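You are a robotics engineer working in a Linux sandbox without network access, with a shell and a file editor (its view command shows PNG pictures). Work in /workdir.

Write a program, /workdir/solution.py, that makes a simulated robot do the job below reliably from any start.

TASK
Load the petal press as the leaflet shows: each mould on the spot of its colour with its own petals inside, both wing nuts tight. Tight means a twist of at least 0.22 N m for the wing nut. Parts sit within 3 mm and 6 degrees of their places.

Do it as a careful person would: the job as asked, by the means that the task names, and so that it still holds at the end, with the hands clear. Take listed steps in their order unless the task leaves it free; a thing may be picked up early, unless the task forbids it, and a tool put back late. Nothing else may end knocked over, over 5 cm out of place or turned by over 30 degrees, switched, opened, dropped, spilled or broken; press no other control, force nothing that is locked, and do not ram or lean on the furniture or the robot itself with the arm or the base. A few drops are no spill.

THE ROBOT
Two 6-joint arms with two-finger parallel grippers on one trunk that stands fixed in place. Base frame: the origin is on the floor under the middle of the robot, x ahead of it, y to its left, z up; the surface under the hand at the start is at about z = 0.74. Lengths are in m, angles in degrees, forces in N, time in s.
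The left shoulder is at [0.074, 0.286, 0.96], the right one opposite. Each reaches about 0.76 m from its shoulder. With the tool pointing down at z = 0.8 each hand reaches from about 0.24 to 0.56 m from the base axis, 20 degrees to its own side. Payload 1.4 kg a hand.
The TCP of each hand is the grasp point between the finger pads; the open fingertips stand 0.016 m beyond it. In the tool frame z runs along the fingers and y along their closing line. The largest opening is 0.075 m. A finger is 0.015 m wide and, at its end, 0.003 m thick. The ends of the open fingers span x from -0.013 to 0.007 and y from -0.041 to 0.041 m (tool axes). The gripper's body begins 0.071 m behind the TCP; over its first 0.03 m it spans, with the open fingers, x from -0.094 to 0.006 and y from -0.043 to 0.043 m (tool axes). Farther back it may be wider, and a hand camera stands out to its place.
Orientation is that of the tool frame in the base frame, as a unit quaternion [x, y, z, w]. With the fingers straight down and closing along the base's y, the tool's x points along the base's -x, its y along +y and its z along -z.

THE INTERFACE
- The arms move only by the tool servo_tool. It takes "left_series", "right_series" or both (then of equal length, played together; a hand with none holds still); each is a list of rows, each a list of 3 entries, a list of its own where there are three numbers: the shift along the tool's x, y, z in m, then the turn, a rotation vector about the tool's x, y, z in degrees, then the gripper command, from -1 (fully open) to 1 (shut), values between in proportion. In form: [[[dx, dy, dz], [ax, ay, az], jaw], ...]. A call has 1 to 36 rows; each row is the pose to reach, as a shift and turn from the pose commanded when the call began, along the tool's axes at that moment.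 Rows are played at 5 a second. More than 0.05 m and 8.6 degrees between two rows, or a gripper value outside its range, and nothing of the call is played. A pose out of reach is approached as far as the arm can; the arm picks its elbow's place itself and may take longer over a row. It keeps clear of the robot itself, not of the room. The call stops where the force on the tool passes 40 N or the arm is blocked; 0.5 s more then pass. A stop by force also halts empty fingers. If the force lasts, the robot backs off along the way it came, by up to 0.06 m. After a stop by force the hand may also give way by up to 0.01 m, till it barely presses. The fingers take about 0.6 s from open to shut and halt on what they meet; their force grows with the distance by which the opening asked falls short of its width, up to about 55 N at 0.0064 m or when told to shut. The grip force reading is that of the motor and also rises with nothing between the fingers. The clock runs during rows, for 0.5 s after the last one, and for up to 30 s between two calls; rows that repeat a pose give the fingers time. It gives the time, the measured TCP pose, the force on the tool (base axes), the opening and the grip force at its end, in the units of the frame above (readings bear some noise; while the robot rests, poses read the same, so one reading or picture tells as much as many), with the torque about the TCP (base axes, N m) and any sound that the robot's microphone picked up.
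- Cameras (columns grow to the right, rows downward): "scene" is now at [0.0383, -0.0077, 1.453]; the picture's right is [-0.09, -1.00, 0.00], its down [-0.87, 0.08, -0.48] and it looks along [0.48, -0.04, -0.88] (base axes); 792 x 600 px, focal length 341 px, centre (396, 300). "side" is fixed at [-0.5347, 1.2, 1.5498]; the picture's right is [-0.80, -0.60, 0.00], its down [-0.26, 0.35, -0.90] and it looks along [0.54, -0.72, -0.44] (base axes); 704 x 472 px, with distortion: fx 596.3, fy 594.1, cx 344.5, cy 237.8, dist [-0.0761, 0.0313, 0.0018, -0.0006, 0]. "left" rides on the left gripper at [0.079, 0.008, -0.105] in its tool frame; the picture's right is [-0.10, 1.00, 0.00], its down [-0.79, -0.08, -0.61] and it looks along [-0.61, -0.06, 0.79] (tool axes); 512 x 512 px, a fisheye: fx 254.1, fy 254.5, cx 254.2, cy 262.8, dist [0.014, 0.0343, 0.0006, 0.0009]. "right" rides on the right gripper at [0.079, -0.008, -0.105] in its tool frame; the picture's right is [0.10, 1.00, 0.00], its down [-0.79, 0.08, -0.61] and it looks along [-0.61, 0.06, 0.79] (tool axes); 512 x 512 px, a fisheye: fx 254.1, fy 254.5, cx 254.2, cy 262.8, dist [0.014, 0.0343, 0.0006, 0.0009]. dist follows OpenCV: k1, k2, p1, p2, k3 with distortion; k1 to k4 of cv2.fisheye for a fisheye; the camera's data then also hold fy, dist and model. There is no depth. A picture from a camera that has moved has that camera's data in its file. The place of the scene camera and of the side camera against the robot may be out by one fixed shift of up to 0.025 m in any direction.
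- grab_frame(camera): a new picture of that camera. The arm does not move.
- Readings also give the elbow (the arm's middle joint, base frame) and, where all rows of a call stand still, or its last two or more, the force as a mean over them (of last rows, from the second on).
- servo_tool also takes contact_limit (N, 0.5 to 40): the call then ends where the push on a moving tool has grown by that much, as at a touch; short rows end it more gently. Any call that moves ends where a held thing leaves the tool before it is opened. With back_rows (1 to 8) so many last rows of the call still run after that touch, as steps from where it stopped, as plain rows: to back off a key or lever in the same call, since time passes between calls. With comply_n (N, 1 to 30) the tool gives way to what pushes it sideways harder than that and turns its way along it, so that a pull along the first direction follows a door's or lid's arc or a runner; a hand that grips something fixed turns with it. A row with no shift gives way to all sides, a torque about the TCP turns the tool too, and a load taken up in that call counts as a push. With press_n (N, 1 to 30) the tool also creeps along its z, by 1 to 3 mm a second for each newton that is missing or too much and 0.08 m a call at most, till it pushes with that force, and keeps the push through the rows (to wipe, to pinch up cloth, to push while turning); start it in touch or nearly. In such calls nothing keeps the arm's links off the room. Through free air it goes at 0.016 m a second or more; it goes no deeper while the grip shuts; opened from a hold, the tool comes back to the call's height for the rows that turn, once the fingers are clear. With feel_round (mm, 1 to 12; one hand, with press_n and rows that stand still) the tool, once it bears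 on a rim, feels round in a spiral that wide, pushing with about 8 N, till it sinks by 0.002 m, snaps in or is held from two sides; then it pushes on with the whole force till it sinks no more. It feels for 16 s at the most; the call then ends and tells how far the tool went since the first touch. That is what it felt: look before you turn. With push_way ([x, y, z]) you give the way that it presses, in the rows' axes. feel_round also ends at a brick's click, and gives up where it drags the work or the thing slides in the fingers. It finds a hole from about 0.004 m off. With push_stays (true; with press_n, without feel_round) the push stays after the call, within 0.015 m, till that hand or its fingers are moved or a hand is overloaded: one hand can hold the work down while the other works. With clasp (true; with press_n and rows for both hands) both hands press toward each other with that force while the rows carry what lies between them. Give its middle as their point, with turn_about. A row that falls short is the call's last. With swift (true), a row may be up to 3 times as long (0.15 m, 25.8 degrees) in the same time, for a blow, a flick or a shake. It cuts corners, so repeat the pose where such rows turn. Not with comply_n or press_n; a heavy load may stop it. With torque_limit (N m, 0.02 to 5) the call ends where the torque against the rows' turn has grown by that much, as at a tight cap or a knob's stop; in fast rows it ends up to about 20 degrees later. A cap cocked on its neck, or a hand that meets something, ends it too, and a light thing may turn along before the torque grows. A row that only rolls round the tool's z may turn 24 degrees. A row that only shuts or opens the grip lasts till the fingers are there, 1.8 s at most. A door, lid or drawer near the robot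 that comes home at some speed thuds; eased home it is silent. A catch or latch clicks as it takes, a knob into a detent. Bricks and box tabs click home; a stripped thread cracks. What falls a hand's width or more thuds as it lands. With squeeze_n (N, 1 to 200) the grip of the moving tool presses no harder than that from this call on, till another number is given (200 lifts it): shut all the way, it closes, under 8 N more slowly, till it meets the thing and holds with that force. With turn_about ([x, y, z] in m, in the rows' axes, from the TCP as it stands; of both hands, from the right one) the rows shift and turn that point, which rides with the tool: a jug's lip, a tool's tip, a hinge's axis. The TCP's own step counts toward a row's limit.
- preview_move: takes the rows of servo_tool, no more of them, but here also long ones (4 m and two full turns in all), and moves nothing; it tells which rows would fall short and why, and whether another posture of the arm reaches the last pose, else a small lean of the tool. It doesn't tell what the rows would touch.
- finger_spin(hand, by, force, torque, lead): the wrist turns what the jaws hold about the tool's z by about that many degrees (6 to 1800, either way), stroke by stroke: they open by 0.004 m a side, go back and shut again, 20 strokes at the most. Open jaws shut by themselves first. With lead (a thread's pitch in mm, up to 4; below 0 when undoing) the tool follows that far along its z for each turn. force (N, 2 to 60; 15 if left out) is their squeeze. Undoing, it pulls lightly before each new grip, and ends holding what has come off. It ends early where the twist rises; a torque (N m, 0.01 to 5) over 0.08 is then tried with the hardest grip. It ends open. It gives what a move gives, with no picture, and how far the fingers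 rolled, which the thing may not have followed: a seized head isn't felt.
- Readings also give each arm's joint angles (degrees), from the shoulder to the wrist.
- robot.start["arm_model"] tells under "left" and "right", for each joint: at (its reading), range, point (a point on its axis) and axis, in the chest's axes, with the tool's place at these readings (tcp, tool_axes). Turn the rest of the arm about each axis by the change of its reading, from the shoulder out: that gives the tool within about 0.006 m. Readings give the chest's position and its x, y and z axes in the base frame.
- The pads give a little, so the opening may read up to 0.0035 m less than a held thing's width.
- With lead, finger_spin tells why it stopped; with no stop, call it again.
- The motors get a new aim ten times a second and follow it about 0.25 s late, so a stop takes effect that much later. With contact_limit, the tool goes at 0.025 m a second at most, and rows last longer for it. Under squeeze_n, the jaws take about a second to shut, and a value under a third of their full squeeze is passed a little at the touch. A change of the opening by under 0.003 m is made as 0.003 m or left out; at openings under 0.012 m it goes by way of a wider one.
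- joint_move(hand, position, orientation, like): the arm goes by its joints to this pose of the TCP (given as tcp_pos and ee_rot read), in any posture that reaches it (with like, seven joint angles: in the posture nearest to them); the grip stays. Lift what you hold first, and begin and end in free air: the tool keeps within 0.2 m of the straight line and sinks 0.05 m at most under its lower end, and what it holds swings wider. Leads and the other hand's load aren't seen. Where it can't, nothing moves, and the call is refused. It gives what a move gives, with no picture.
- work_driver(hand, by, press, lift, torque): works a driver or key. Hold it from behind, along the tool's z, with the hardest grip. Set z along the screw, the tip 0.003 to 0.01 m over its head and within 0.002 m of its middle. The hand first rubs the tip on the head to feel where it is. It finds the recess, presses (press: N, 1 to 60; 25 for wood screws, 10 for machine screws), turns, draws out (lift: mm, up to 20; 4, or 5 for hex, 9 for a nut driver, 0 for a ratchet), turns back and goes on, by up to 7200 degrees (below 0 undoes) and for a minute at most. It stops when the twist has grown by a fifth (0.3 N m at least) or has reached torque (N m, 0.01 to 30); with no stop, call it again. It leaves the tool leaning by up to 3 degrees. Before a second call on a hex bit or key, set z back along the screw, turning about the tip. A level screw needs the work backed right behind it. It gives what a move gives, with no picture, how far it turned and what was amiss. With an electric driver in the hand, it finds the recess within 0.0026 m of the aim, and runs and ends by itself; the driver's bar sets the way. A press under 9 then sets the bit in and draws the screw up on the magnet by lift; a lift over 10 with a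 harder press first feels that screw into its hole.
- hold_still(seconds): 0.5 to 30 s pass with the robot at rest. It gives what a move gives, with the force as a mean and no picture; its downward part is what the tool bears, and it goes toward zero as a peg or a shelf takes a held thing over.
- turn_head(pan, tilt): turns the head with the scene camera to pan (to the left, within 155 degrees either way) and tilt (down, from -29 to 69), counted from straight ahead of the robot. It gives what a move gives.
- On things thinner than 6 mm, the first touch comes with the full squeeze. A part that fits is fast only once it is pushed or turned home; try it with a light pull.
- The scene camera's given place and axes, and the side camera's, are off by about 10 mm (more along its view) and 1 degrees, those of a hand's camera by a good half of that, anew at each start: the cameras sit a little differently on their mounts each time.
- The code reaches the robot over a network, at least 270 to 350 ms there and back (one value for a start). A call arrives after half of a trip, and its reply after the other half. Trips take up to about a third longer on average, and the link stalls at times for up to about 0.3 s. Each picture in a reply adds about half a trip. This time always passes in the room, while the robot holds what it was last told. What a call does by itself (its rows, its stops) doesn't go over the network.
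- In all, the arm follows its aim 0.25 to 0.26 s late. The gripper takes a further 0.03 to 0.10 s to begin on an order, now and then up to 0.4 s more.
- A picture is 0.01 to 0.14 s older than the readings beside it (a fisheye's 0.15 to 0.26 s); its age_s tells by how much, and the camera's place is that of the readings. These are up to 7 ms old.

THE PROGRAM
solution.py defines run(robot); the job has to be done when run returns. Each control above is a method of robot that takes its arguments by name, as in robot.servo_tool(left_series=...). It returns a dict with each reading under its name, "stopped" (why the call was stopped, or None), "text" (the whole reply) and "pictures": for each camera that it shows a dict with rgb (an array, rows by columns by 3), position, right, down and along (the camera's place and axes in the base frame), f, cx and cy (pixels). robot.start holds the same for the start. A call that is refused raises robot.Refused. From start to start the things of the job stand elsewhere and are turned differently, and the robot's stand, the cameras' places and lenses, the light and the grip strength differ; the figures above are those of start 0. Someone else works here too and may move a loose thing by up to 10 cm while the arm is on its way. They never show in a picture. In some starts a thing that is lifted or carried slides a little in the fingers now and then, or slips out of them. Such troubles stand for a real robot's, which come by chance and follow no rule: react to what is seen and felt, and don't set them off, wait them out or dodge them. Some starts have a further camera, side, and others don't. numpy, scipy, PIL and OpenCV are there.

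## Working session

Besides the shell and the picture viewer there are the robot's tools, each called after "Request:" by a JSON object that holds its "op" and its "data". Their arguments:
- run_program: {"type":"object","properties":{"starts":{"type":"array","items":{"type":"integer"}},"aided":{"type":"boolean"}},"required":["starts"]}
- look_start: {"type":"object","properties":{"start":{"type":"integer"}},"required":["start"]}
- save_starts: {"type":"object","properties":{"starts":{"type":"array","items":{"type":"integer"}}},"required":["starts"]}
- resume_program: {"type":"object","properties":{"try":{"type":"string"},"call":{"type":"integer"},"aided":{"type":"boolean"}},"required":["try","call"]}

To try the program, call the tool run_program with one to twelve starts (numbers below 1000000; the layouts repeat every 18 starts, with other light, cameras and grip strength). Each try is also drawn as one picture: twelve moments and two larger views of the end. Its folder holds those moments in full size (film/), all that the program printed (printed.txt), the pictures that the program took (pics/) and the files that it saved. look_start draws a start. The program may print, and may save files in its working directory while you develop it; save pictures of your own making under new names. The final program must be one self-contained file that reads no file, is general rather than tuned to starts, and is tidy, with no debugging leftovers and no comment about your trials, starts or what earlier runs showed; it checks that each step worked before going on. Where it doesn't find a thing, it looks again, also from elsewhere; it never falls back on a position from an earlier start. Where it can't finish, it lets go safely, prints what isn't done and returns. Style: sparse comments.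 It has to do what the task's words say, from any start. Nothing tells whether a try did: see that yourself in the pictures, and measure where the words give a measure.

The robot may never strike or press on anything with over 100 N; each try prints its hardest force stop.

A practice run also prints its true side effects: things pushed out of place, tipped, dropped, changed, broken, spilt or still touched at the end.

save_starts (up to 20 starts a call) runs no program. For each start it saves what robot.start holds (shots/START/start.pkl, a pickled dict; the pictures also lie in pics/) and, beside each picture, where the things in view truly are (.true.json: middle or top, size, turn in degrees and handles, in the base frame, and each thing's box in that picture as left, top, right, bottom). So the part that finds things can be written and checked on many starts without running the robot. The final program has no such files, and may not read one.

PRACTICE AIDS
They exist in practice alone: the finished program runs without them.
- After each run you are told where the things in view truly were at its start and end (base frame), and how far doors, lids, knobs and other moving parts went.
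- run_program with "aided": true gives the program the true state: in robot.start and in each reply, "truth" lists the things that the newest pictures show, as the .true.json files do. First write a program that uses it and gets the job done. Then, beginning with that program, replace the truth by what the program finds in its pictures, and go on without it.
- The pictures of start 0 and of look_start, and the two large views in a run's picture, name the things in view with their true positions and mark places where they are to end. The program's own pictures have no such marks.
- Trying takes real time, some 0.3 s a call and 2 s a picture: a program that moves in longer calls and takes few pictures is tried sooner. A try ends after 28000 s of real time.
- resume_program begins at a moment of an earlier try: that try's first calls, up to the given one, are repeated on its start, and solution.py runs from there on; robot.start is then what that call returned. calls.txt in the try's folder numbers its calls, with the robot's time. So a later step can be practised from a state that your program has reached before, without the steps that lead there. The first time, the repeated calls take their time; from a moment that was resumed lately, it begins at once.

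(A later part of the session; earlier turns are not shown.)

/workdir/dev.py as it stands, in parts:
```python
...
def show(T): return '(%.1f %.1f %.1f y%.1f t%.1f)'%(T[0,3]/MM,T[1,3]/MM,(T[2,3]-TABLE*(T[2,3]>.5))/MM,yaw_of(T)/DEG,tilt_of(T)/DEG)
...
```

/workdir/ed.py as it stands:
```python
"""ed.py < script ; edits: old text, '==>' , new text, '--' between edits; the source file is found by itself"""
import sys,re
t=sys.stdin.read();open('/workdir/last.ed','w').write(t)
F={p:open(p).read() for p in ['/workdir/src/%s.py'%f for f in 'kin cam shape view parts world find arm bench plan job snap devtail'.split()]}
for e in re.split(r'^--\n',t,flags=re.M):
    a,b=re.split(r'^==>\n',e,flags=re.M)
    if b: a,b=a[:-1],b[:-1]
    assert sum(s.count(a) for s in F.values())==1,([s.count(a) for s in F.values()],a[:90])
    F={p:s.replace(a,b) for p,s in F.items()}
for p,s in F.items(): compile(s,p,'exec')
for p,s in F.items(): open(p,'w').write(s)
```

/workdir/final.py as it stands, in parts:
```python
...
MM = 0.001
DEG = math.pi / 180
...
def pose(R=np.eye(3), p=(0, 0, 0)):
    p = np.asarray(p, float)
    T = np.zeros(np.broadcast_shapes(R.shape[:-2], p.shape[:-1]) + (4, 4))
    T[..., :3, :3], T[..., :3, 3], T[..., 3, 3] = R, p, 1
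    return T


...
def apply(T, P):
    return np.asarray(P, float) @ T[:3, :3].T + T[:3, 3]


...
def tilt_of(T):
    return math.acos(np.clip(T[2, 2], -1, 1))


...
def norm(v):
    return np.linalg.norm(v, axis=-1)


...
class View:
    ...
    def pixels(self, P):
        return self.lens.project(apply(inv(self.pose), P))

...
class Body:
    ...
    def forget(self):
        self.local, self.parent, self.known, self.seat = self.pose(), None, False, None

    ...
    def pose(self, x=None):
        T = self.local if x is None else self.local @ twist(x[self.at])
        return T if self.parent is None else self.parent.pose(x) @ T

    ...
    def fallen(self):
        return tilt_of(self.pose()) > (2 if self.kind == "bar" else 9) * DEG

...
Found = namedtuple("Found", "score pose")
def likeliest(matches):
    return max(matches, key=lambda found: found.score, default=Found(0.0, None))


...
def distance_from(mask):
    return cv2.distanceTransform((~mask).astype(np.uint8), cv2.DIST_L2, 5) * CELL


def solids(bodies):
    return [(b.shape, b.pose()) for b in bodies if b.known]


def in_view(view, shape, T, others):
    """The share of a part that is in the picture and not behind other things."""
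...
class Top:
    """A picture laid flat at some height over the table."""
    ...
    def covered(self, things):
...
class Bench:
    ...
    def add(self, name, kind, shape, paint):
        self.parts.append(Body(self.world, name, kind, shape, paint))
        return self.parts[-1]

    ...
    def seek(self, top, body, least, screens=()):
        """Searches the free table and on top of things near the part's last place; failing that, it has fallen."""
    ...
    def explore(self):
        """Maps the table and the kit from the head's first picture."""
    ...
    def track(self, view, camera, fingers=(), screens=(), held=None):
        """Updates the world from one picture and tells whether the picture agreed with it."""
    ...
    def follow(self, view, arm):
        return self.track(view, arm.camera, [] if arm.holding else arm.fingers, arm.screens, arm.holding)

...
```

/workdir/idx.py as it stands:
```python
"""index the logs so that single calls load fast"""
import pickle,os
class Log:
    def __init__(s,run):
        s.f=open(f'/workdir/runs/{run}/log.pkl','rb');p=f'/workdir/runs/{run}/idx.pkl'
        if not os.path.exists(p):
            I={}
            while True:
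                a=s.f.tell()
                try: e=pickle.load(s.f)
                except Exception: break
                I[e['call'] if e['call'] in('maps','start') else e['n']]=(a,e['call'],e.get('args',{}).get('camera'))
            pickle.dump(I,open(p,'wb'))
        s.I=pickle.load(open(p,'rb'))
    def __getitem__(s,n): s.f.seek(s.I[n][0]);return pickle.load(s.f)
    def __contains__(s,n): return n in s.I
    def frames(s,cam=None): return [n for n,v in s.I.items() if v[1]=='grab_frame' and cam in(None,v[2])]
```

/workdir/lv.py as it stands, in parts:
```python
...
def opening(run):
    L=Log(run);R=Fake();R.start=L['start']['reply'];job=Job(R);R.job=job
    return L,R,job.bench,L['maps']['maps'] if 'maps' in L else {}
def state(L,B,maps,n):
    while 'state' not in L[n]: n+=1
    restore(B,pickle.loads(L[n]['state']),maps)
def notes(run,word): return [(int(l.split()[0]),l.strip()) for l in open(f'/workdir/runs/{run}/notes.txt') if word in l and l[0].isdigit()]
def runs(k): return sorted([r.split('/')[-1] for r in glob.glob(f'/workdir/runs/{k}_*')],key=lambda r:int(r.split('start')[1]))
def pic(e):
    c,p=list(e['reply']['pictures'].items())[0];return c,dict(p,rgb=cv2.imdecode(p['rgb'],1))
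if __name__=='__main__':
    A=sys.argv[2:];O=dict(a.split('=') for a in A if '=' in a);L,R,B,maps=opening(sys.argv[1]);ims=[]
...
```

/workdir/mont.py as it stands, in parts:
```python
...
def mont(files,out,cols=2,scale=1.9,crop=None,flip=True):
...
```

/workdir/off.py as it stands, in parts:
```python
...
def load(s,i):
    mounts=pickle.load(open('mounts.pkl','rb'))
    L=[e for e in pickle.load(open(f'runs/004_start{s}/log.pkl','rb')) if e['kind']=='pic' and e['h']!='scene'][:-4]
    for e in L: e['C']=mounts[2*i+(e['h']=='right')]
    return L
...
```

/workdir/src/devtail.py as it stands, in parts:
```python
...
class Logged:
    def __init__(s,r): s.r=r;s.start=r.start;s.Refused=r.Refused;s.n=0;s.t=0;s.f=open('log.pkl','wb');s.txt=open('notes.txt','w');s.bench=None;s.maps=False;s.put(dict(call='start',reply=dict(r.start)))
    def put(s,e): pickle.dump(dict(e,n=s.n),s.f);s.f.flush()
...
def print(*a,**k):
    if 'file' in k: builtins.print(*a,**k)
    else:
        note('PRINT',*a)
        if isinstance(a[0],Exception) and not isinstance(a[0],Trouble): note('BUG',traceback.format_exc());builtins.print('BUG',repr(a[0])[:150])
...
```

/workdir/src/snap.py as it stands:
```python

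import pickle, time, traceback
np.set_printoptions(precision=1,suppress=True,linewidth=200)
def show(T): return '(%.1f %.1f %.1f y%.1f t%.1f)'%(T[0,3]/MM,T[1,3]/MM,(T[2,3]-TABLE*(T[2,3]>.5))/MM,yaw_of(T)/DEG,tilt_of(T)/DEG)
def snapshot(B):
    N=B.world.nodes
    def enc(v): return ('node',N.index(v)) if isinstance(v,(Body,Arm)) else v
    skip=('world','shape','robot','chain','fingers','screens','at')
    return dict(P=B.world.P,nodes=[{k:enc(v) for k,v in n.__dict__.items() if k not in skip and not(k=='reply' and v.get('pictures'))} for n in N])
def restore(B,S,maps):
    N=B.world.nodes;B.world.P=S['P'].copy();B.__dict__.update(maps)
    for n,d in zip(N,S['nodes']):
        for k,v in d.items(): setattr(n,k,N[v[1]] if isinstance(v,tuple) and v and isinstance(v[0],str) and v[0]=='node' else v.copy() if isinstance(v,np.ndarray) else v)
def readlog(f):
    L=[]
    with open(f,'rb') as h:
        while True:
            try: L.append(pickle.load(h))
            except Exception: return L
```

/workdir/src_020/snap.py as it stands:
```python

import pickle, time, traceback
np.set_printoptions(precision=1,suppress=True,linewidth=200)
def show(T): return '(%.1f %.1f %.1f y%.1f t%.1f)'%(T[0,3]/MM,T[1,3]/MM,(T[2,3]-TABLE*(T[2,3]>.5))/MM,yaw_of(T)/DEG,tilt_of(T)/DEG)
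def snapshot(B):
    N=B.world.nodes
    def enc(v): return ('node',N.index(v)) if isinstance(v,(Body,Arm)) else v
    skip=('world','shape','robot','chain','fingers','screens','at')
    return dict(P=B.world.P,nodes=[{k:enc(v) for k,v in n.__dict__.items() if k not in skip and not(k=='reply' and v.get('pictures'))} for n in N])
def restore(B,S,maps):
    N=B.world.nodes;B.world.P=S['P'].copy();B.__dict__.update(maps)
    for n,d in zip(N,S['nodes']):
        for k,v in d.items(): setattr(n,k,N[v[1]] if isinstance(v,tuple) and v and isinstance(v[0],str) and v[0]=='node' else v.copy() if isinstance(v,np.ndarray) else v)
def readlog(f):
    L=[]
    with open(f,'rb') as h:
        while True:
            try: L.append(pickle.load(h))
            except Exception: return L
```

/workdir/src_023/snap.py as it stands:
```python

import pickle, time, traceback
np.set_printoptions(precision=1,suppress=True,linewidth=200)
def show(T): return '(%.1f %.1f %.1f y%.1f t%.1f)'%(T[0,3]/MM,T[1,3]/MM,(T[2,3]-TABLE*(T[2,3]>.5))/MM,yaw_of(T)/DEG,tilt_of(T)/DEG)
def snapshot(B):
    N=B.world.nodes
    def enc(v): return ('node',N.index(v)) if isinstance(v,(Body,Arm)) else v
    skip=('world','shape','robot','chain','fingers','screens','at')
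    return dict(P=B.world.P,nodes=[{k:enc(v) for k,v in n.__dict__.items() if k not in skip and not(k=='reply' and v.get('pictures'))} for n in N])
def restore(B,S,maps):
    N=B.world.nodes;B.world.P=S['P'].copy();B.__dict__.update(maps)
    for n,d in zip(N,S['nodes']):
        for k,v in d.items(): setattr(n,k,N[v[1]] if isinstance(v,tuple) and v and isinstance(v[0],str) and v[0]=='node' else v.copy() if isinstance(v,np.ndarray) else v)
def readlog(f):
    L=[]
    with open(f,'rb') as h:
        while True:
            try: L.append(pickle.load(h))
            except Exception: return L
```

```bash
cd /workdir; grep -H "seek.* sleeve" runs/018*/notes.txt | awk '$6>0.6 && $6<2 || $7>0.6 && $7<2' | sed 's/notes.txt//;s/runs.//' | grep -v ":4 t" | head -50; python - <<'E'
import pickle
C=pickle.load(open('/workdir/cases_sleeve.pkl','rb'));print(type(C),len(C));c=C[0];print([type(x) if not isinstance(x,(str,int,float)) else x for x in c] if not isinstance(c,dict) else c.keys())
E
grep -l "cases_" *.py
```

```text
018_start0/:25 t88 seek fallen sleeve 1 0.54 (297.2 -410.5 0.0 y0.0 t0.0)
018_start0/:27 t91 seek sleeve 1 0.75 (297.4 -405.5 0.0 y0.0 t0.0)
018_start0/:27 t91 seek fallen sleeve 1 0.95 (296.5 -406.4 -0.9 y-40.3 t1.1)
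018_start0/:44 t138 seek fallen sleeve 1 0.92 (363.7 -344.0 7.7 y99.2 t84.3)
018_start0/:143 t427 seek sleeve 1 0.83 (387.4 -288.2 0.0 y0.0 t0.0)
018_start0/:165 t474 seek fallen sleeve 1 0.92 (390.2 -283.9 5.0 y20.9 t0.2)
018_start1/:131 t380 seek fallen sleeve 1 0.34 (244.3 -437.0 0.0 y0.0 t0.0)
018_start1/:134 t392 seek sleeve 1 0.76 (522.5 -395.1 0.0 y0.0 t0.0)
018_start1/:138 t408 seek fallen sleeve 1 0.96 (536.2 -412.6 8.1 y-149.4 t91.6)
018_start1/:177 t519 seek sleeve 1 0.85 (467.7 -336.9 0.0 y0.0 t0.0)
018_start1/:180 t526 seek sleeve 1 0.71 (461.0 -328.6 0.0 y0.0 t0.0)
018_start1/:180 t526 seek fallen sleeve 1 0.88 (461.2 -331.4 2.8 y-1.0 t0.5)
018_start10/:37 t124 seek fallen sleeve 1 0.93 (536.2 -472.5 6.3 y61.7 t88.4)
018_start10/:95 t297 seek sleeve 1 0.85 (435.8 -338.8 0.0 y0.0 t0.0)
018_start11/:180 t489 seek sleeve 2 0.75 (529.9 -446.4 0.0 y0.0 t0.0)
018_start11/:180 t489 seek fallen sleeve 2 0.97 (530.3 -446.0 -0.4 y-165.4 t0.6)
018_start2/:119 t310 seek fallen sleeve 1 0.58 (412.4 -96.5 0.0 y0.0 t0.0)
018_start2/:122 t323 seek sleeve 1 0.88 (410.6 -99.4 0.0 y0.0 t0.0)
018_start2/:139 t363 seek fallen sleeve 1 0.88 (501.8 -212.5 7.1 y29.1 t91.0)
018_start3/:325 t971 seek sleeve 1 0.74 (356.7 -632.7 0.0 y0.0 t0.0)
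018_start3/:325 t971 seek fallen sleeve 1 0.74 (356.7 -632.7 0.0 y0.0 t0.0)
018_start4/:25 t90 seek sleeve 1 0.87 (236.9 -504.5 0.0 y0.0 t0.0)
018_start4/:36 t118 seek sleeve 1 0.85 (268.4 -458.8 0.0 y0.0 t0.0)
018_start4/:50 t150 seek sleeve 1 0.74 (309.8 -398.5 0.0 y0.0 t0.0)
018_start4/:50 t150 seek fallen sleeve 1 0.89 (308.4 -398.5 0.6 y-96.6 t1.4)
018_start5/:79 t249 seek fallen sleeve 2 0.68 (733.8 -363.0 8.2 y-174.2 t89.1)
018_start5/:296 t892 seek fallen sleeve 2 0.73 (519.6 -164.7 27.7 y15.3 t89.9)
018_start6/:37 t121 seek sleeve 1 0.83 (561.4 -531.0 0.0 y0.0 t0.0)
018_start6/:60 t169 seek sleeve 1 0.86 (529.6 -523.0 0.0 y0.0 t0.0)
018_start7/:153 t438 seek sleeve 2 0.72 (403.8 -409.0 0.0 y0.0 t0.0)
018_start7/:153 t438 seek fallen sleeve 2 0.94 (406.1 -399.2 6.3 y155.0 t3.7)
018_start7/:161 t466 seek sleeve 2 0.96 (396.0 -402.1 0.0 y0.0 t0.0)
018_start7/:182 t513 seek sleeve 1 0.84 (416.1 -489.7 0.0 y0.0 t0.0)
018_start7/:195 t545 seek fallen sleeve 1 0.06 (532.1 -317.1 0.0 y0.0 t0.0)
018_start7/:198 t557 seek fallen sleeve 1 0.58 (258.6 464.9 0.0 y0.0 t0.0)
018_start7/:201 t569 seek fallen sleeve 1 0.43 (397.7 -405.5 0.0 y0.0 t0.0)
018_start7/:203 t576 seek fallen sleeve 1 0.45 (352.4 -557.3 0.0 y0.0 t0.0)
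018_start7/:205 t583 seek fallen sleeve 1 0.42 (503.9 -247.5 0.0 y0.0 t0.0)
018_start7/:207 t591 seek fallen sleeve 1 0.03 (651.7 299.1 0.0 y0.0 t0.0)
018_start7/:211 t612 seek fallen sleeve 1 0.4 (348.5 336.9 0.0 y0.0 t0.0)
018_start7/:213 t618 seek fallen sleeve 1 0.46 (349.1 358.1 0.0 y0.0 t0.0)
018_start7/:215 t625 seek fallen sleeve 1 0.44 (274.0 468.1 0.0 y0.0 t0.0)
018_start7/:218 t636 seek fallen sleeve 1 0.21 (558.3 -339.2 0.0 y0.0 t0.0)
018_start7/:219 t636 seek fallen sleeve 1 0.25 (542.0 -341.0 0.0 y0.0 t0.0)
018_start7/:222 t648 seek fallen sleeve 1 0.59 (258.5 466.3 0.0 y0.0 t0.0)
018_start7/:225 t660 seek fallen sleeve 1 0.43 (397.8 -405.5 0.0 y0.0 t0.0)
018_start7/:227 t667 seek fallen sleeve 1 0.45 (352.4 -557.4 0.0 y0.0 t0.0)
018_start7/:229 t674 seek fallen sleeve 1 0.41 (503.9 -247.2 0.0 y0.0 t0.0)
018_start7/:231 t682 seek fallen sleeve 1 0.03 (655.7 306.9 0.0 y0.0 t0.0)
018_start7/:235 t703 seek fallen sleeve 1 0.39 (347.9 339.4 0.0 y0.0 t0.0)
<class 'list'> 19
['009_start0', 565, 'sleeve 1']
an29.py
```

```bash
cd /workdir; cat > an88.py <<'E'
from lv import *
import dev
from multiprocessing import Pool
dev.note=lambda *a:None
def cases():
    C=[]
    for run in runs('018')+runs('024'):
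        seen=set()
        for n,l in notes(run,'seek'):
            w=l.replace('fallen ','').split()
            if w[3]=='sleeve' and n>4 and float(w[5])>0.64 and n not in seen and len(seen)<(9 if '018' in run else 3):
                seen.add(n);C.append((run,n,int(w[4])-1))
    return C
def setup(c):
    run,n,i=c;L,R,B,maps=opening(run);state(L,B,maps,n);cam,p=pic(L[n]);v=View(p);b=B.sleeves[i];sc=()
    for a in B.arms:
        if a.holding is b: a.holding=None
    b.forget()
    if cam=='scene': B.track(v,B.head)
    else: a=B.arms[cam=='right'];B.follow(v,a);sc=a.screens
    return B,v,b,sc,cam,p
def one(c):
    B,v,b,sc,cam,p=setup(c);log=[];sf=dev.snap_freely;N=[]
    def spy(*a): f=sf(*a);log.append(f);return f
    dev.snap_freely=spy;dev.note=lambda *a:N.append(a)
    ok=B.seek(Top(v),b,0.66 if sc else 0.65,sc);dev.snap_freely=sf
    up=likeliest(f for f in log if tilt_of(f.pose)<.4);ly=likeliest(f for f in log if tilt_of(f.pose)>=.4)
    P=apply(b.pose(),b.shape.middle);d=norm(P-v.pose[:3,3]);u,w=v.pixels(P[None])[0].astype(int);r=int(0.045*v.lens.f[0]/d)
    im=cv2.resize(cv2.getRectSubPix(p['rgb'][:,:,::-1].copy(),(2*r,2*r),(float(u),float(w))),(170,170),interpolation=cv2.INTER_CUBIC)
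    cv2.putText(im,'%s:%d t%.0f'%(c[0][9:],c[1],tilt_of(b.pose())/DEG),(2,12),0,.45,(0,255,255),1)
    return '%s %d %s d%.2f level %.2f | up %.2f ly %.2f | %s %s'%(c[0],c[1],cam,d,N[0][2],up.score,ly.score,ok,show(b.pose())),im
if __name__=='__main__':
    with Pool(4) as P: res=P.map(one,cases())
    for s,_ in res: print(s)
    mont([im for _,im in res],'a.png',9,1,flip=False)
E
time python an88.py
```

```text
018_start0 27 right d0.25 level 0.75 | up 0.98 ly 0.74 | True (296.8 -405.5 0.0 y0.0 t0.0)
018_start0 44 right d0.25 level 0.53 | up 0.50 ly 0.96 | True (363.6 -344.0 7.7 y99.2 t84.4)
018_start0 143 right d0.27 level 0.81 | up 0.98 ly 0.48 | True (387.5 -285.8 6.0 y0.0 t0.0)
018_start0 165 right d0.28 level 0.46 | up 0.92 ly 0.78 | True (390.2 -283.9 4.9 y-72.0 t0.4)
018_start1 134 scene d0.92 level 0.76 | up 0.00 ly 0.00 | True (522.5 -395.1 0.0 y0.0 t0.0)
018_start1 138 right d0.19 level 0.50 | up 0.44 ly 1.00 | True (536.2 -412.6 8.1 y-149.3 t91.7)
018_start1 177 right d0.22 level 0.85 | up 0.97 ly 0.81 | True (467.6 -336.9 0.0 y0.0 t0.0)
018_start1 180 right d0.17 level 0.68 | up 0.88 ly 0.74 | True (462.1 -335.3 6.0 y0.0 t0.0)
018_start2 122 scene d0.81 level 0.88 | up 0.00 ly 0.00 | True (410.6 -99.4 0.0 y0.0 t0.0)
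018_start2 139 right d0.22 level 0.52 | up 0.37 ly 0.93 | True (501.8 -212.5 7.1 y29.1 t91.0)
018_start3 325 right d0.23 level 0.75 | up 0.65 ly 0.63 | True (356.7 -632.7 0.0 y0.0 t0.0)
018_start4 25 right d0.18 level 0.87 | up 0.94 ly 0.42 | True (237.4 -504.1 0.0 y0.0 t0.0)
018_start4 36 right d0.23 level 0.85 | up 0.99 ly 0.42 | True (268.4 -458.8 0.0 y0.0 t0.0)
018_start4 50 right d0.22 level 0.73 | up 0.89 ly 0.38 | True (307.2 -398.1 6.0 y0.0 t0.0)
018_start5 79 right d0.51 level 0.35 | up 0.39 ly 0.71 | True (733.8 -363.0 8.2 y-174.2 t89.1)
018_start5 296 right d0.41 level 0.33 | up 0.36 ly 0.70 | False (733.8 -363.1 8.2 y-174.2 t89.0)
018_start6 37 right d0.21 level 0.82 | up 0.98 ly 0.38 | True (561.8 -530.9 0.0 y0.0 t0.0)
018_start6 60 right d0.22 level 0.85 | up 0.96 ly 0.38 | True (529.6 -523.0 0.0 y0.0 t0.0)
018_start7 153 right d0.32 level 0.71 | up 0.96 ly 0.91 | True (403.8 -409.0 0.0 y0.0 t0.0)
018_start7 161 scene d0.91 level 0.96 | up 0.00 ly 0.00 | True (396.0 -402.1 0.0 y0.0 t0.0)
018_start7 182 right d0.22 level 0.84 | up 0.95 ly 0.26 | True (416.0 -489.8 0.0 y0.0 t0.0)
018_start8 206 right d0.23 level 0.86 | up 0.98 ly 0.42 | True (265.1 -394.5 0.0 y0.0 t0.0)
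018_start8 220 right d0.26 level 0.53 | up 0.59 ly 1.00 | True (378.7 -339.2 9.6 y-84.2 t103.3)
018_start10 37 right d0.21 level 0.54 | up 0.51 ly 0.97 | True (535.7 -472.6 6.4 y61.6 t88.5)
018_start10 95 right d0.25 level 0.85 | up 1.00 ly 0.53 | True (435.8 -338.8 0.0 y0.0 t0.0)
018_start11 180 right d0.16 level 0.75 | up 0.99 ly 0.53 | True (529.9 -446.4 0.0 y0.0 t0.0)
024_start110 592 right d0.31 level 0.84 | up 1.00 ly 0.52 | True (386.9 -95.2 0.0 y0.0 t0.0)
024_start113 605 right d0.36 level 0.80 | up 0.89 ly 0.87 | True (428.9 -458.0 0.0 y0.0 t0.0)
024_start116 329 right d0.27 level 0.68 | up 0.85 ly 0.78 | True (539.1 -397.8 6.3 y-156.9 t8.9)
024_start116 492 right d0.19 level 0.70 | up 0.33 ly 0.60 | True (553.3 -404.2 0.0 y0.0 t0.0)
024_start116 521 right d0.42 level 0.68 | up 0.87 ly 1.00 | True (580.7 -405.9 8.1 y-93.4 t88.4)
024_start120 7 right d0.45 level 0.84 | up 0.28 ly 0.00 | True (548.3 -370.0 0.0 y0.0 t0.0)
024_start120 469 right d0.48 level 0.79 | up 0.95 ly 1.00 | True (574.5 -380.7 8.1 y-109.0 t92.1)
024_start120 474 right d0.48 level 0.81 | up 0.94 ly 1.00 | True (574.5 -380.8 8.2 y-109.8 t92.1)
024_start122 472 right d0.48 level 0.79 | up 0.90 ly 1.00 | True (684.3 -459.6 9.0 y-132.0 t91.4)
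024_start122 496 right d0.17 level 0.51 | up 0.82 ly 1.00 | True (575.2 -431.8 8.3 y-48.2 t89.3)
024_start138 7 right d0.44 level 0.68 | up 0.40 ly 0.11 | True (547.2 -374.2 0.0 y0.0 t0.0)
024_start138 460 right d0.47 level 0.80 | up 0.91 ly 1.00 | True (575.7 -385.5 8.1 y-108.9 t92.5)
024_start138 465 right d0.45 level 0.80 | up 0.97 ly 1.00 | True (544.9 -374.6 0.0 y0.0 t0.0)
024_start156 442 right d0.47 level 0.74 | up 0.89 ly 0.96 | True (551.3 -377.5 8.4 y71.2 t91.1)
024_start156 447 right d0.47 level 0.73 | up 0.92 ly 1.00 | True (583.5 -389.0 8.1 y-110.1 t91.7)
024_start156 452 right d0.47 level 0.76 | up 0.94 ly 1.00 | True (583.1 -388.7 8.4 y-109.9 t92.4)
024_start174 9 right d0.42 level 0.79 | up 0.89 ly 1.00 | True (577.7 -387.7 9.9 y-112.1 t96.4)
024_start174 506 right d0.47 level 0.77 | up 0.92 ly 1.00 | True (574.7 -387.4 8.3 y-111.9 t91.0)
024_start174 511 right d0.45 level 0.77 | up 0.97 ly 1.00 | True (547.4 -375.7 0.0 y0.0 t0.0)
024_start192 7 right d0.44 level 0.75 | up 0.19 ly 0.11 | True (547.4 -375.2 0.0 y0.0 t0.0)
024_start192 495 right d0.47 level 0.77 | up 0.91 ly 1.00 | True (574.9 -387.9 8.4 y-111.1 t91.8)
024_start192 500 right d0.47 level 0.76 | up 0.87 ly 1.00 | True (542.7 -376.3 8.4 y71.3 t89.0)
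024_start210 9 right d0.40 level 0.77 | up 0.96 ly 1.00 | True (550.6 -375.2 0.0 y0.0 t0.0)
024_start210 517 right d0.45 level 0.76 | up 0.97 ly 1.00 | True (546.9 -375.6 0.0 y0.0 t0.0)
024_start228 8 right d0.40 level 0.64 | up 0.96 ly 0.97 | True (539.1 -381.1 1.2 y-27.5 t1.6)
024_start228 420 right d0.45 level 0.83 | up 0.97 ly 1.00 | True (533.0 -380.9 0.0 y0.0 t0.0)
024_start13008 9 right d0.41 level 0.77 | up 0.92 ly 0.95 | True (540.8 -379.6 0.0 y0.0 t0.0)
024_start13008 425 right d0.47 level 0.75 | up 0.89 ly 1.00 | True (564.3 -390.1 8.4 y-111.1 t91.9)
024_start13008 430 right d0.47 level 0.74 | up 0.89 ly 1.00 | True (565.9 -390.0 7.8 y-110.1 t92.0)
real	0m26.034s
user	0m46.241s
sys	0m3.530s
```

View /workdir/a.png

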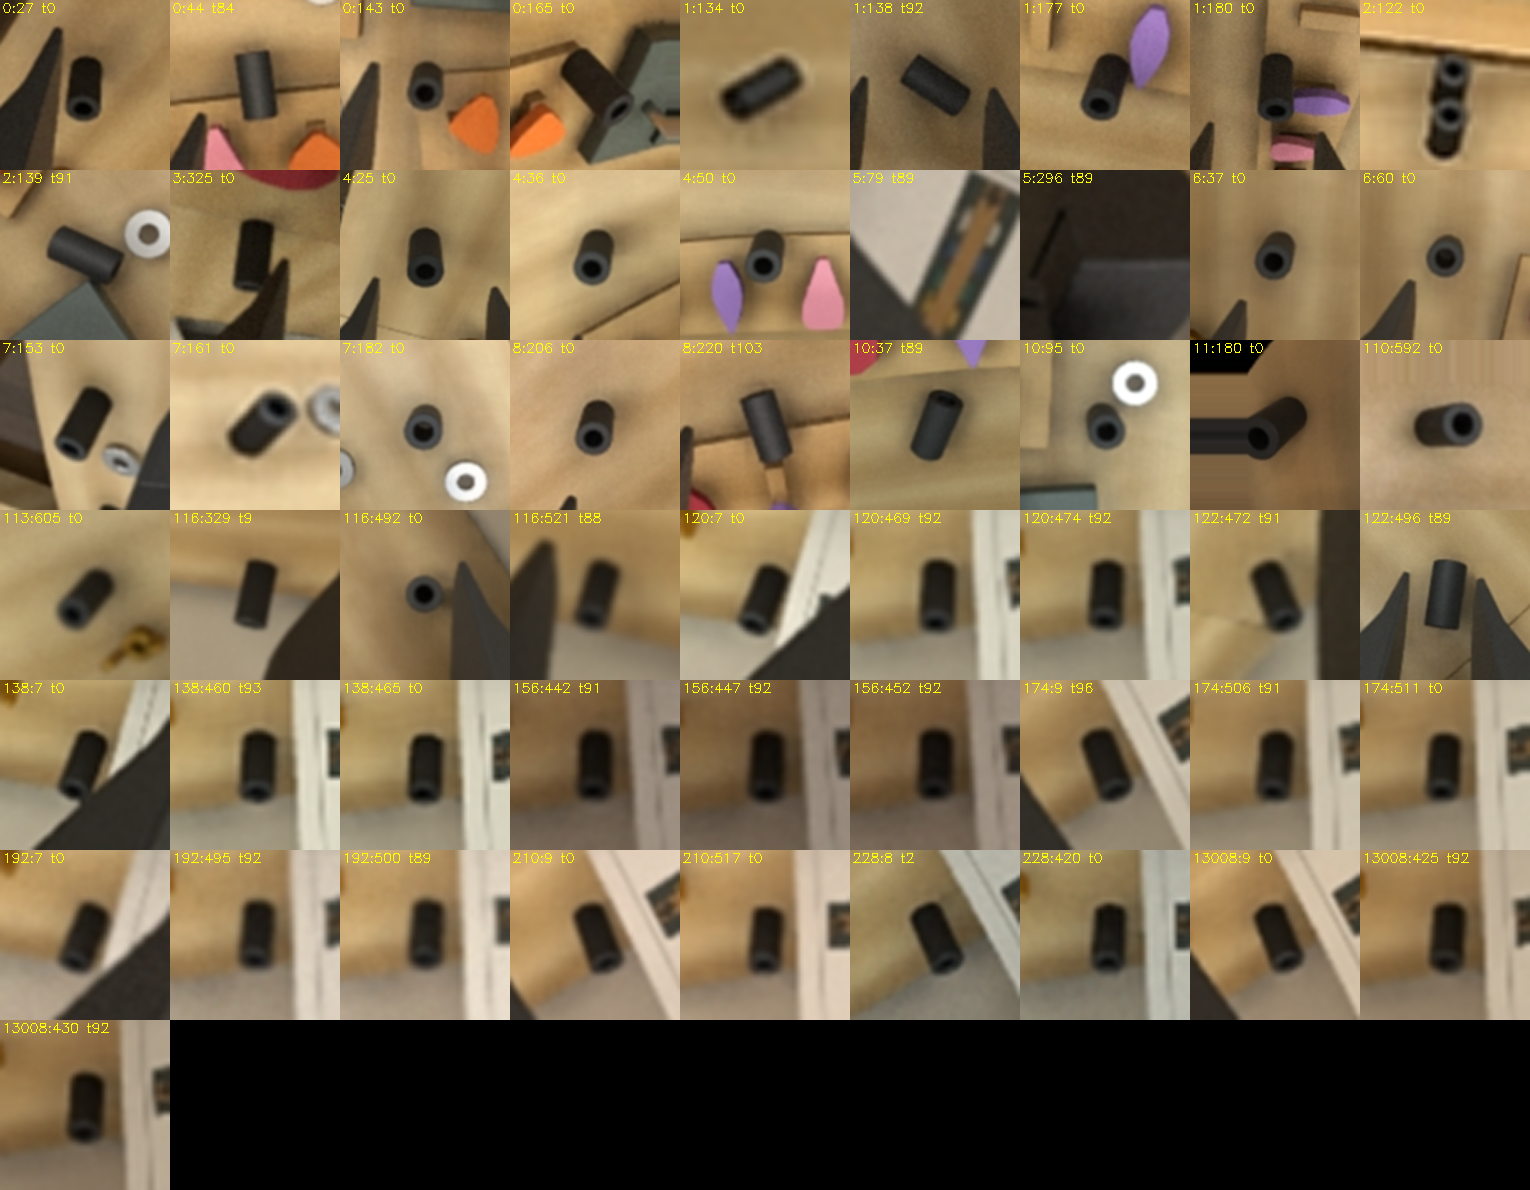

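```bash
cd /workdir; cat > an89.py <<'E'
from lv import *
import dev
from multiprocessing import Pool
def one(run):
    L,R,B,maps=opening(run);out=[]
    ns=[n for n in range(6,24) if L[n]['call']=='grab_frame']
    for n in ns[::2]:
      cam,p=pic(L[n])
      for i in range(1,len(B.parts)):
        if (i+n+int(run.split('start')[1]))%2: continue
        state(L,B,maps,n+1);b=B.parts[i]
        if not b.known: continue
        v=View(p);a=B.arms[cam=='right'];v.pose=a.camera.pose();T0=b.pose()
        if in_view(v,b.shape,T0,[(s,nd.pose()) for s,nd in a.screens])<.9: continue
        d=norm(T0[:3,3]-v.pose[:3,3])
        if d>.6: continue
        b.forget();N=[];dev.note=lambda *a:N.append(a)
        ok=B.seek(Top(v),b,.66,a.screens)
        out.append((run,n,b.name,round(d,2),N[0][2],N[-1][2],ok,round(norm((b.pose()-T0)[:3,3])/MM),round(tilt_of(b.pose())/DEG)))
    return out
if __name__=='__main__':
    with Pool(os.cpu_count()) as P: res=sum(P.map(one,runs('020')),[])
    bad=[r for r in res if r[6] and (r[7]>8 or r[8]>9)]
    print(len(res),'found',sum(r[6] for r in res),'bad',len(bad))
    for r in sorted(bad,key=lambda r:r[3]): print(*r)
E
time timeout 560 python an89.py
```

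```text
142 found 140 bad 26
020_start92 12 orange petal stack 0.23 0.88 0.98 True 8 15
020_start99 11 orange petal stack 0.25 0.84 0.98 True 11 12
020_start91 11 orange petal stack 0.27 0.87 0.98 True 19 5
020_start98 7 nut 2 0.27 0.57 0.67 True 452 5
020_start92 7 nut 2 0.29 0.86 0.9 True 5 15
020_start95 19 yellow lid 0.3 0.78 0.92 True 9 1
020_start105 7 blue lower mould 0.31 0.79 0.93 True 6 10
020_start97 7 orange petal stack 0.33 0.85 0.98 True 20 4
020_start99 7 orange petal stack 0.33 0.87 0.98 True 20 5
020_start103 7 pink petal stack 0.34 0.83 0.99 True 20 6
020_start97 7 pink petal stack 0.35 0.84 0.96 True 14 11
020_start99 7 pink petal stack 0.35 0.83 0.98 True 21 5
020_start92 7 purple petal stack 0.36 0.87 0.98 True 20 17
020_start70 7 purple petal stack 0.37 0.86 0.96 True 20 17
020_start98 7 purple petal stack 0.37 0.84 0.98 True 23 7
020_start91 7 pink petal stack 0.38 0.82 0.99 True 23 5
020_start102 7 purple petal stack 0.38 0.86 0.97 True 21 17
020_start90 7 red petal stack 0.39 0.85 0.99 True 26 3
020_start92 7 red petal stack 0.4 0.84 0.99 True 17 7
020_start98 7 red petal stack 0.41 0.83 0.99 True 26 3
020_start102 7 red petal stack 0.41 0.87 0.96 True 18 6
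020_start100 7 sleeve 2 0.47 0.79 0.94 True 35 94
020_start91 7 sleeve 1 0.54 0.66 0.94 True 37 93
020_start97 7 yellow lower mould 0.57 0.52 0.66 True 23 23
020_start90 7 white lid 0.59 0.62 0.73 True 14 178
020_start102 23 nut 2 0.6 0.7 0.65 True 15 0
real	1m34.701s
user	2m53.917s
sys	0m1.434s
```

```bash
cd /workdir; grep -l "0.88\|find_fallen\|seek(" an*.py | tr '\n' ' '; cat > an90.py <<'E'
from lv import *
import dev
from multiprocessing import Pool
def one(run):
    out=[]
    try: L,R,B,maps=opening(run);ls=notes(run,'seek')
    except Exception: return out
    done=set()
    for n,l in ls:
        if n<=24 or 'fallen' in l or 'press' in l: continue
        b=[b for b in B.parts if 'seek '+b.name+' ' in l][0];s=float(l.split(b.name)[1].split()[0])
        if not .6<s<.9 or (n,b.name) in done or sum(k[1]==b.name for k in done)>3: continue
        done.add((n,b.name))
        try:
            state(L,B,maps,n);cam,p=pic(L[n])
            if cam=='scene': continue
            if B.whole_table is None: B.whole_table=B.table
            for a in B.arms:
                if a.holding is b: a.holding=None
            dev.note=lambda *a:None
            v=View(p);b.forget();a=B.arms[cam=='right'];B.follow(v,a);N=[];dev.note=lambda *a:N.append(a)
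            ok=B.seek(Top(v),b,.66,a.screens)
        except Exception as e: continue
        if ok and N[0][2]>=.66 and show(b.pose())!=N[0][3]:
            P=apply(b.pose(),b.shape.middle);d=norm(P-v.pose[:3,3]);u,w=v.pixels(P[None])[0].astype(int);r=int(0.05*v.lens.f[0]/d)
            im=cv2.resize(cv2.getRectSubPix(p['rgb'][:,:,::-1].copy(),(2*r,2*r),(float(u),float(w))),(170,170),interpolation=cv2.INTER_CUBIC)
            cv2.putText(im,'%s:%d t%.0f d%.2f'%(run[9:],n,tilt_of(b.pose())/DEG,d),(2,12),0,.42,(0,255,255),1)
            out.append((d,'%s %d %s d%.2f %s %s -> %s %s'%(run,n,b.name,d,*N[0][2:],*N[1][2:]),im))
    return out
if __name__=='__main__':
    with Pool(os.cpu_count()) as P: res=sum(P.map(one,sum((runs('%03d'%k) for k in range(12,23)),[])),[])
    res.sort(key=lambda r:r[0])
    for r in res: print(r[1])
    mont([r[2] for r in res],'a.png',8,1,flip=False)
E
time timeout 560 python an90.py
```

```text
an60.py an61.py an88.py an89.py 013_start13 325 pink petal stack d0.16 0.87 (494.4 115.0 31.9 y-88.4 t0.0) -> 0.91 (494.6 115.5 34.6 y-86.3 t10.2)
013_start14 174 purple petal stack d0.16 0.75 (506.7 -81.7 32.0 y-91.6 t0.0) -> 0.86 (506.3 -82.8 36.6 y-84.0 t22.8)
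013_start13 337 pink petal stack d0.16 0.84 (494.2 113.9 32.0 y-85.3 t0.0) -> 0.94 (494.4 114.5 35.0 y-82.7 t10.1)
019_start70 287 pink petal stack d0.16 0.75 (484.1 -12.8 31.9 y-91.6 t0.0) -> 0.94 (481.8 -13.0 33.7 y-91.7 t12.1)
013_start4 193 purple petal stack d0.16 0.8 (390.9 -182.5 31.8 y-98.8 t0.0) -> 0.93 (390.3 -183.8 35.0 y-89.0 t16.5)
013_start4 181 purple petal stack d0.16 0.78 (392.0 -183.7 31.7 y-100.3 t0.0) -> 0.91 (391.5 -185.7 35.2 y-89.4 t13.4)
013_start14 162 purple petal stack d0.16 0.73 (506.3 -81.5 32.1 y-92.5 t0.0) -> 0.84 (506.4 -79.0 30.8 y-90.9 t13.9)
012_start13 317 orange petal stack d0.16 0.75 (484.5 13.6 31.9 y-91.3 t0.0) -> 0.9 (485.3 14.1 32.0 y-101.1 t7.9)
015_start20 344 pink petal stack d0.16 0.78 (523.7 -348.6 16.0 y-75.0 t0.0) -> 0.98 (522.5 -345.8 11.7 y-73.4 t15.5)
018_start8 286 pink petal stack d0.17 0.69 (362.3 -275.5 16.0 y-103.4 t0.0) -> 0.98 (365.6 -282.9 6.4 y-91.5 t21.0)
020_start95 640 nut 2 d0.19 0.69 (440.2 13.0 0.0 y157.2 t0.0) -> 0.8 (441.4 5.1 8.4 y-152.4 t86.5)
018_start11 158 purple petal stack d0.20 0.69 (401.4 -408.2 0.0 y100.3 t0.0) -> 0.94 (402.1 -408.6 6.6 y-77.6 t18.9)
018_start4 105 washer 1 d0.20 0.66 (340.3 -275.9 0.0 y0.0 t0.0) -> 0.82 (339.5 -279.1 4.8 y-140.9 t22.0)
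018_start8 267 pink petal stack d0.21 0.79 (363.6 -276.8 0.0 y-76.6 t0.0) -> 0.98 (365.1 -280.1 6.5 y-89.5 t22.2)
018_start3 325 nut 1 d0.21 0.67 (403.0 -581.5 0.0 y125.9 t0.0) -> 0.78 (401.2 -578.1 12.9 y55.6 t118.5)
018_start2 40 teal lower mould d0.21 0.66 (699.9 302.0 0.0 y81.7 t0.0) -> 0.92 (699.5 302.2 0.2 y82.7 t0.2)
018_start0 281 white lower mould d0.21 0.67 (493.8 253.1 0.0 y-120.0 t0.0) -> 0.96 (496.3 251.0 10.8 y-121.5 t13.6)
018_start9 70 red petal stack d0.21 0.67 (441.9 -272.8 0.0 y-78.8 t0.0) -> 0.91 (443.5 -276.5 13.2 y-93.8 t47.2)
018_start10 138 washer 1 d0.22 0.72 (466.9 -541.7 0.0 y0.0 t0.0) -> 0.82 (467.3 -540.0 4.4 y21.1 t22.5)
018_start5 233 red petal stack d0.22 0.78 (514.9 -524.6 0.0 y-94.6 t0.0) -> 0.99 (515.1 -524.9 1.3 y-94.2 t10.0)
018_start7 105 purple petal stack d0.23 0.69 (535.9 -261.9 0.0 y-70.3 t0.0) -> 0.79 (535.5 -259.4 4.3 y-77.7 t12.8)
018_start3 102 orange petal stack d0.24 0.8 (271.4 -347.9 16.0 y-64.5 t0.0) -> 0.97 (276.4 -357.8 6.9 y-72.4 t25.1)
019_start60 372 white lid d0.25 0.72 (420.6 -27.1 0.0 y-136.3 t0.0) -> 0.95 (422.8 -29.8 10.4 y-139.4 t15.7)
018_start3 350 orange petal stack d0.26 0.68 (269.4 -346.4 0.0 y-90.0 t0.0) -> 0.94 (273.0 -347.8 4.7 y-70.6 t19.0)
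018_start7 153 pink petal stack d0.28 0.82 (555.4 -353.1 16.0 y-86.7 t0.0) -> 0.98 (559.2 -362.3 8.6 y-72.0 t11.9)
018_start3 102 pink petal stack d0.31 0.85 (301.5 -433.0 16.0 y-70.6 t0.0) -> 0.98 (307.7 -446.1 5.5 y-58.1 t8.8)
017_start49 378 nut 1 d0.40 0.7 (479.8 -254.0 6.0 y21.7 t0.0) -> 0.81 (470.7 -281.3 8.3 y69.8 t88.4)
017_start48 511 sleeve 2 d0.46 0.7 (546.0 -375.6 0.0 y0.0 t0.0) -> 0.93 (575.4 -387.2 8.7 y-110.9 t91.9)
018_start5 117 nut 1 d0.49 0.74 (488.6 -376.4 0.0 y102.0 t0.0) -> 0.84 (548.3 63.8 5.3 y-76.0 t9.6)
015_start31 438 washer 2 d0.53 0.8 (542.2 -132.3 0.0 y0.0 t0.0) -> 0.9 (536.7 -118.7 7.7 y19.3 t35.3)
018_start3 373 nut 1 d0.58 0.81 (377.8 -468.6 0.0 y109.7 t0.0) -> 0.85 (294.5 5.7 10.3 y-152.1 t93.1)
real	1m54.790s
user	3m38.479s
sys	0m2.442s
```

View /workdir/a.png

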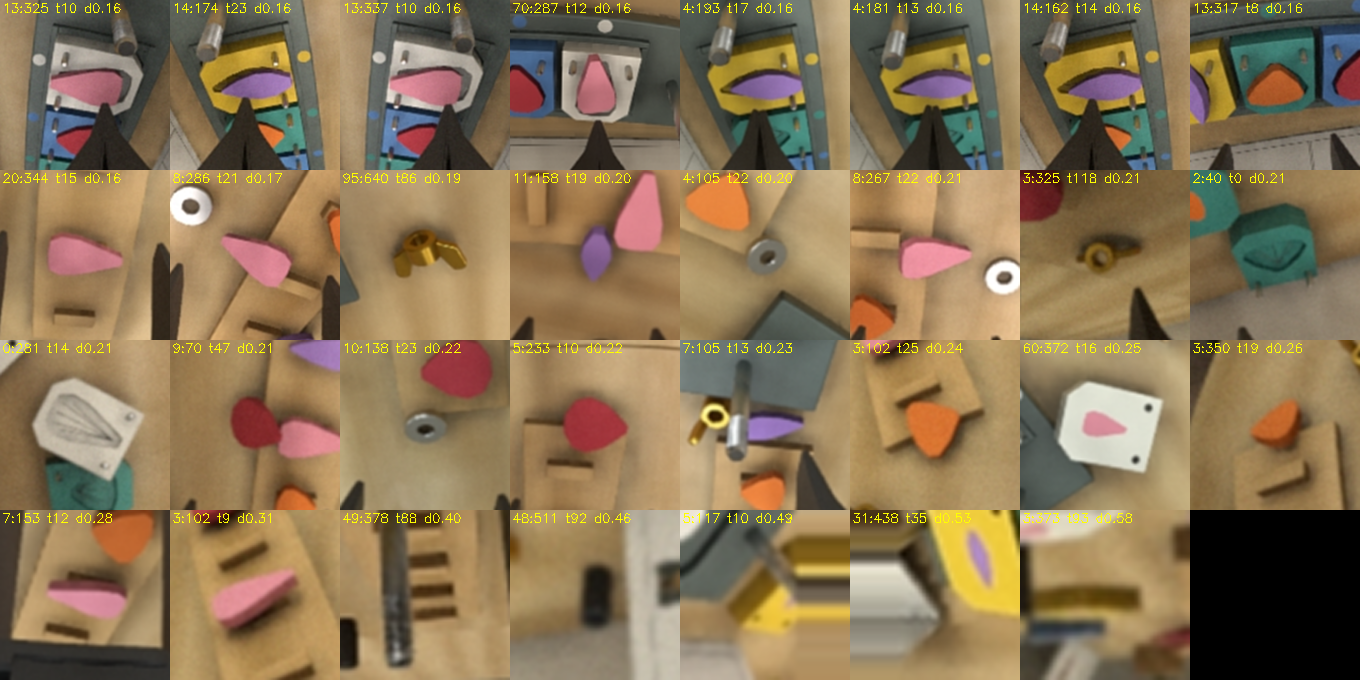

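```bash
cd /workdir; python ed.py <<'E'
        if score < (0.88 if screens else least) and self.mapped is not None and not body.known:
==>
        close = score > least and norm(T[:3, 3] - top.eye) < 0.3
        if score < (0.88 if close else least) and self.mapped is not None and not body.known:
--
        """Searches the free table and on top of things near the part's last place; failing that, it has fallen."""
==>
        """Searches the free table and on top of things near the part's last place; failing that, it has fallen.
        From afar a standing and a lying part may look alike, so only a close view overrules a fair level match."""
--
        area = (near | ~top.covered(things)) & ~top.covered(solids(b for b in others if b.shape is body.shape))
==>
        twin = top.covered(solids(b for b in others if b.shape is body.shape))
        area = (near | ~top.covered(things)) & (distance_from(twin) > 4 * MM)
--
        shape, turns = body.shape, 1 if body.kind == "bar" else 8
==>
        shape, turns, rarity = body.shape, 1 if body.kind == "bar" else 8, 0.18 if body.kind == "sleeve" else 0.06
--
Found(score - 0.06 * min(tilt_of(T), 1), T)
==>
Found(score - rarity * min(tilt_of(T), 1), T)
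E
python an88.py | awk '{print $1,$2,$4,$6,$(NF-5),$(NF-4),$(NF-3),$(NF-2),$NF}' | column -c 200; timeout 500 python an89.py
```

```text
142 found 140 bad 9
020_start92 12 orange petal stack 0.23 0.88 0.98 True 8 15
020_start99 11 orange petal stack 0.25 0.84 0.98 True 11 12
020_start91 11 orange petal stack 0.27 0.87 0.98 True 19 5
020_start98 7 nut 2 0.27 0.47 0.67 True 452 5
020_start92 7 nut 2 0.29 0.86 0.9 True 5 15
020_start95 19 yellow lid 0.3 0.78 0.92 True 9 1
020_start97 7 yellow lower mould 0.57 0.52 0.66 True 23 23
020_start90 7 white lid 0.59 0.62 0.73 True 14 178
020_start102 23 nut 2 0.6 0.7 0.7 True 15 0bash: column: command not found
```

```bash
cd /workdir; cat > an91.py <<'E'
from lv import *
import dev
from multiprocessing import Pool
def one(run):
    L,R,B,maps=opening(run);n=1
    while L[n]['call']!='grab_frame': n+=1
    state(L,B,maps,n+1);old={b.name:(b.known,b.pose()) for b in B.parts}
    L,R,B,maps=opening(run);dev.note=lambda *a:None;R.pic=pic(L[n])[1];B.explore()
    return run,[(b.name,b.known,old[b.name][0],round(norm((b.pose()-old[b.name][1])[:3,3])/MM)) for b in B.parts if not b.known or not old[b.name][0] or norm((b.pose()-old[b.name][1])[:3,3])>3*MM]
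if __name__=='__main__':
    with Pool(os.cpu_count()) as P: res=P.map(one,runs('019')+runs('020')+runs('024'))
    print(len(res))
    for r in res:
        if r[1]: print(*r)
E
time timeout 560 python an91.py
```

```text
36
019_start71 [('orange petal stack', True, True, 3)]
020_start92 [('washer 2', False, False, 0)]
020_start102 [('sleeve 2', False, False, 0)]
024_start120 [('sleeve 2', False, False, 0)]
024_start138 [('sleeve 2', False, False, 0)]
024_start156 [('sleeve 2', False, True, 970)]
024_start174 [('sleeve 2', False, False, 0)]
024_start192 [('sleeve 2', False, False, 0)]
024_start210 [('sleeve 2', False, False, 0)]
024_start228 [('sleeve 2', False, False, 0)]
024_start13008 [('sleeve 2', False, False, 0)]
real	0m41.025s
user	1m11.818s
sys	0m0.819s
```

```bash
cd /workdir; python an88.py | awk '{print substr($1,10)":"$2,$6,$(NF-5),$(NF-4),$(NF-3),$(NF-2),$NF}' | paste - - -; grep -h "seek.*washer 2\|PLAN washer\|PRINT" runs/020_start92/notes.txt | head
```

```text
0:27 0.75 True (296.8 -405.5 0.0 t0.0)	0:44 0.53 True (363.6 -344.0 7.7 t84.4)	0:143 0.81 True (387.5 -285.8 6.0 t0.0)
0:165 0.46 True (390.2 -283.9 4.9 t0.4)	1:134 0.76 True (522.5 -395.1 0.0 t0.0)	1:138 0.50 True (536.2 -412.6 8.1 t91.7)
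1:177 0.85 True (467.6 -336.9 0.0 t0.0)	1:180 0.68 True (462.1 -335.3 6.0 t0.0)	2:122 0.88 True (410.6 -99.4 0.0 t0.0)
2:139 0.52 True (501.8 -212.5 7.1 t91.0)	3:325 0.75 True (356.7 -632.7 0.0 t0.0)	4:25 0.87 True (237.4 -504.1 0.0 t0.0)
4:36 0.85 True (268.4 -458.8 0.0 t0.0)	4:50 0.73 True (307.2 -398.1 6.0 t0.0)	5:79 0.35 False (371.3 -96.9 -0.0 t0.0)
5:296 0.30 False (733.8 -363.1 8.2 t89.0)	6:37 0.82 True (561.8 -530.9 0.0 t0.0)	6:60 0.85 True (529.6 -523.0 0.0 t0.0)
7:153 0.71 True (403.8 -409.0 0.0 t0.0)	7:161 0.96 True (396.0 -402.1 0.0 t0.0)	7:182 0.84 True (416.0 -489.8 0.0 t0.0)
8:206 0.86 True (265.1 -394.5 0.0 t0.0)	8:220 0.53 True (378.7 -339.2 9.6 t103.3)	10:37 0.54 True (535.7 -472.6 6.4 t88.5)
10:95 0.85 True (435.8 -338.8 0.0 t0.0)	11:180 0.75 True (529.9 -446.4 0.0 t0.0)	110:592 0.84 True (386.9 -95.2 0.0 t0.0)
113:605 0.80 True (428.9 -458.0 0.0 t0.0)	116:329 0.68 True (563.4 -407.9 0.0 t0.0)	116:492 0.70 True (553.3 -404.2 0.0 t0.0)
116:521 0.68 True (552.9 -403.6 0.0 t0.0)	120:7 0.84 True (548.3 -370.0 0.0 t0.0)	120:469 0.79 True (545.1 -369.7 0.0 t0.0)
120:474 0.81 True (545.2 -370.9 0.0 t0.0)	122:472 0.79 True (661.3 -439.6 0.0 t0.0)	122:496 0.51 True (575.2 -431.8 8.3 t89.3)
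138:7 0.68 True (547.2 -374.2 0.0 t0.0)	138:460 0.80 True (545.7 -374.6 0.0 t0.0)	138:465 0.80 True (544.9 -374.6 0.0 t0.0)
156:442 0.74 True (553.0 -378.6 0.0 t0.0)	156:447 0.73 True (553.2 -378.9 0.0 t0.0)	156:452 0.76 True (553.2 -377.8 0.0 t0.0)
174:9 0.79 True (545.7 -375.4 0.0 t0.0)	174:506 0.77 True (546.3 -376.8 0.0 t0.0)	174:511 0.77 True (547.4 -375.7 0.0 t0.0)
192:7 0.75 True (547.4 -375.2 0.0 t0.0)	192:495 0.77 True (546.1 -376.9 0.0 t0.0)	192:500 0.76 True (546.1 -376.9 0.0 t0.0)
210:9 0.77 True (550.6 -375.2 0.0 t0.0)	210:517 0.76 True (546.9 -375.6 0.0 t0.0)	228:8 0.64 True (539.1 -381.1 1.2 t1.6)
228:420 0.83 True (533.0 -380.9 0.0 t0.0)	13008:9 0.77 True (540.8 -379.6 0.0 t0.0)	13008:425 0.75 True (537.5 -378.6 0.0 t0.0)
13008:430 0.74 True (536.2 -380.9 0.0 t0.0)		
4 t6 seek washer 2 0.58 (143.8 -514.4 0.0 y0.0 t0.0)
7 t22 seek washer 2 0.89 (638.6 -422.0 0.0 y0.0 t0.0)
579 t1558 PLAN washer 1 right 0 23.2 1.7 True (485.2 -221.6 0.0 y91.2 t0.0) (562.7 -200.2 64.1 y117.9 t0.2)
610 t1627 PLAN washer 2 right 34 23.2 6.3 True (643.9 -427.0 -0.0 y-15.0 t0.0) (571.9 48.1 63.6 y28.0 t0.1)
826 t2257 PRINT the left arm stopped in row 3 (left hand): the held thing left the tool; the commanded pose is now the measured one
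918 t2496 PRINT the left arm stopped in row 3 (left hand): the held thing left the tool; the commanded pose is now the measured one
1064 t2847 PRINT The press is loaded and tight.
```

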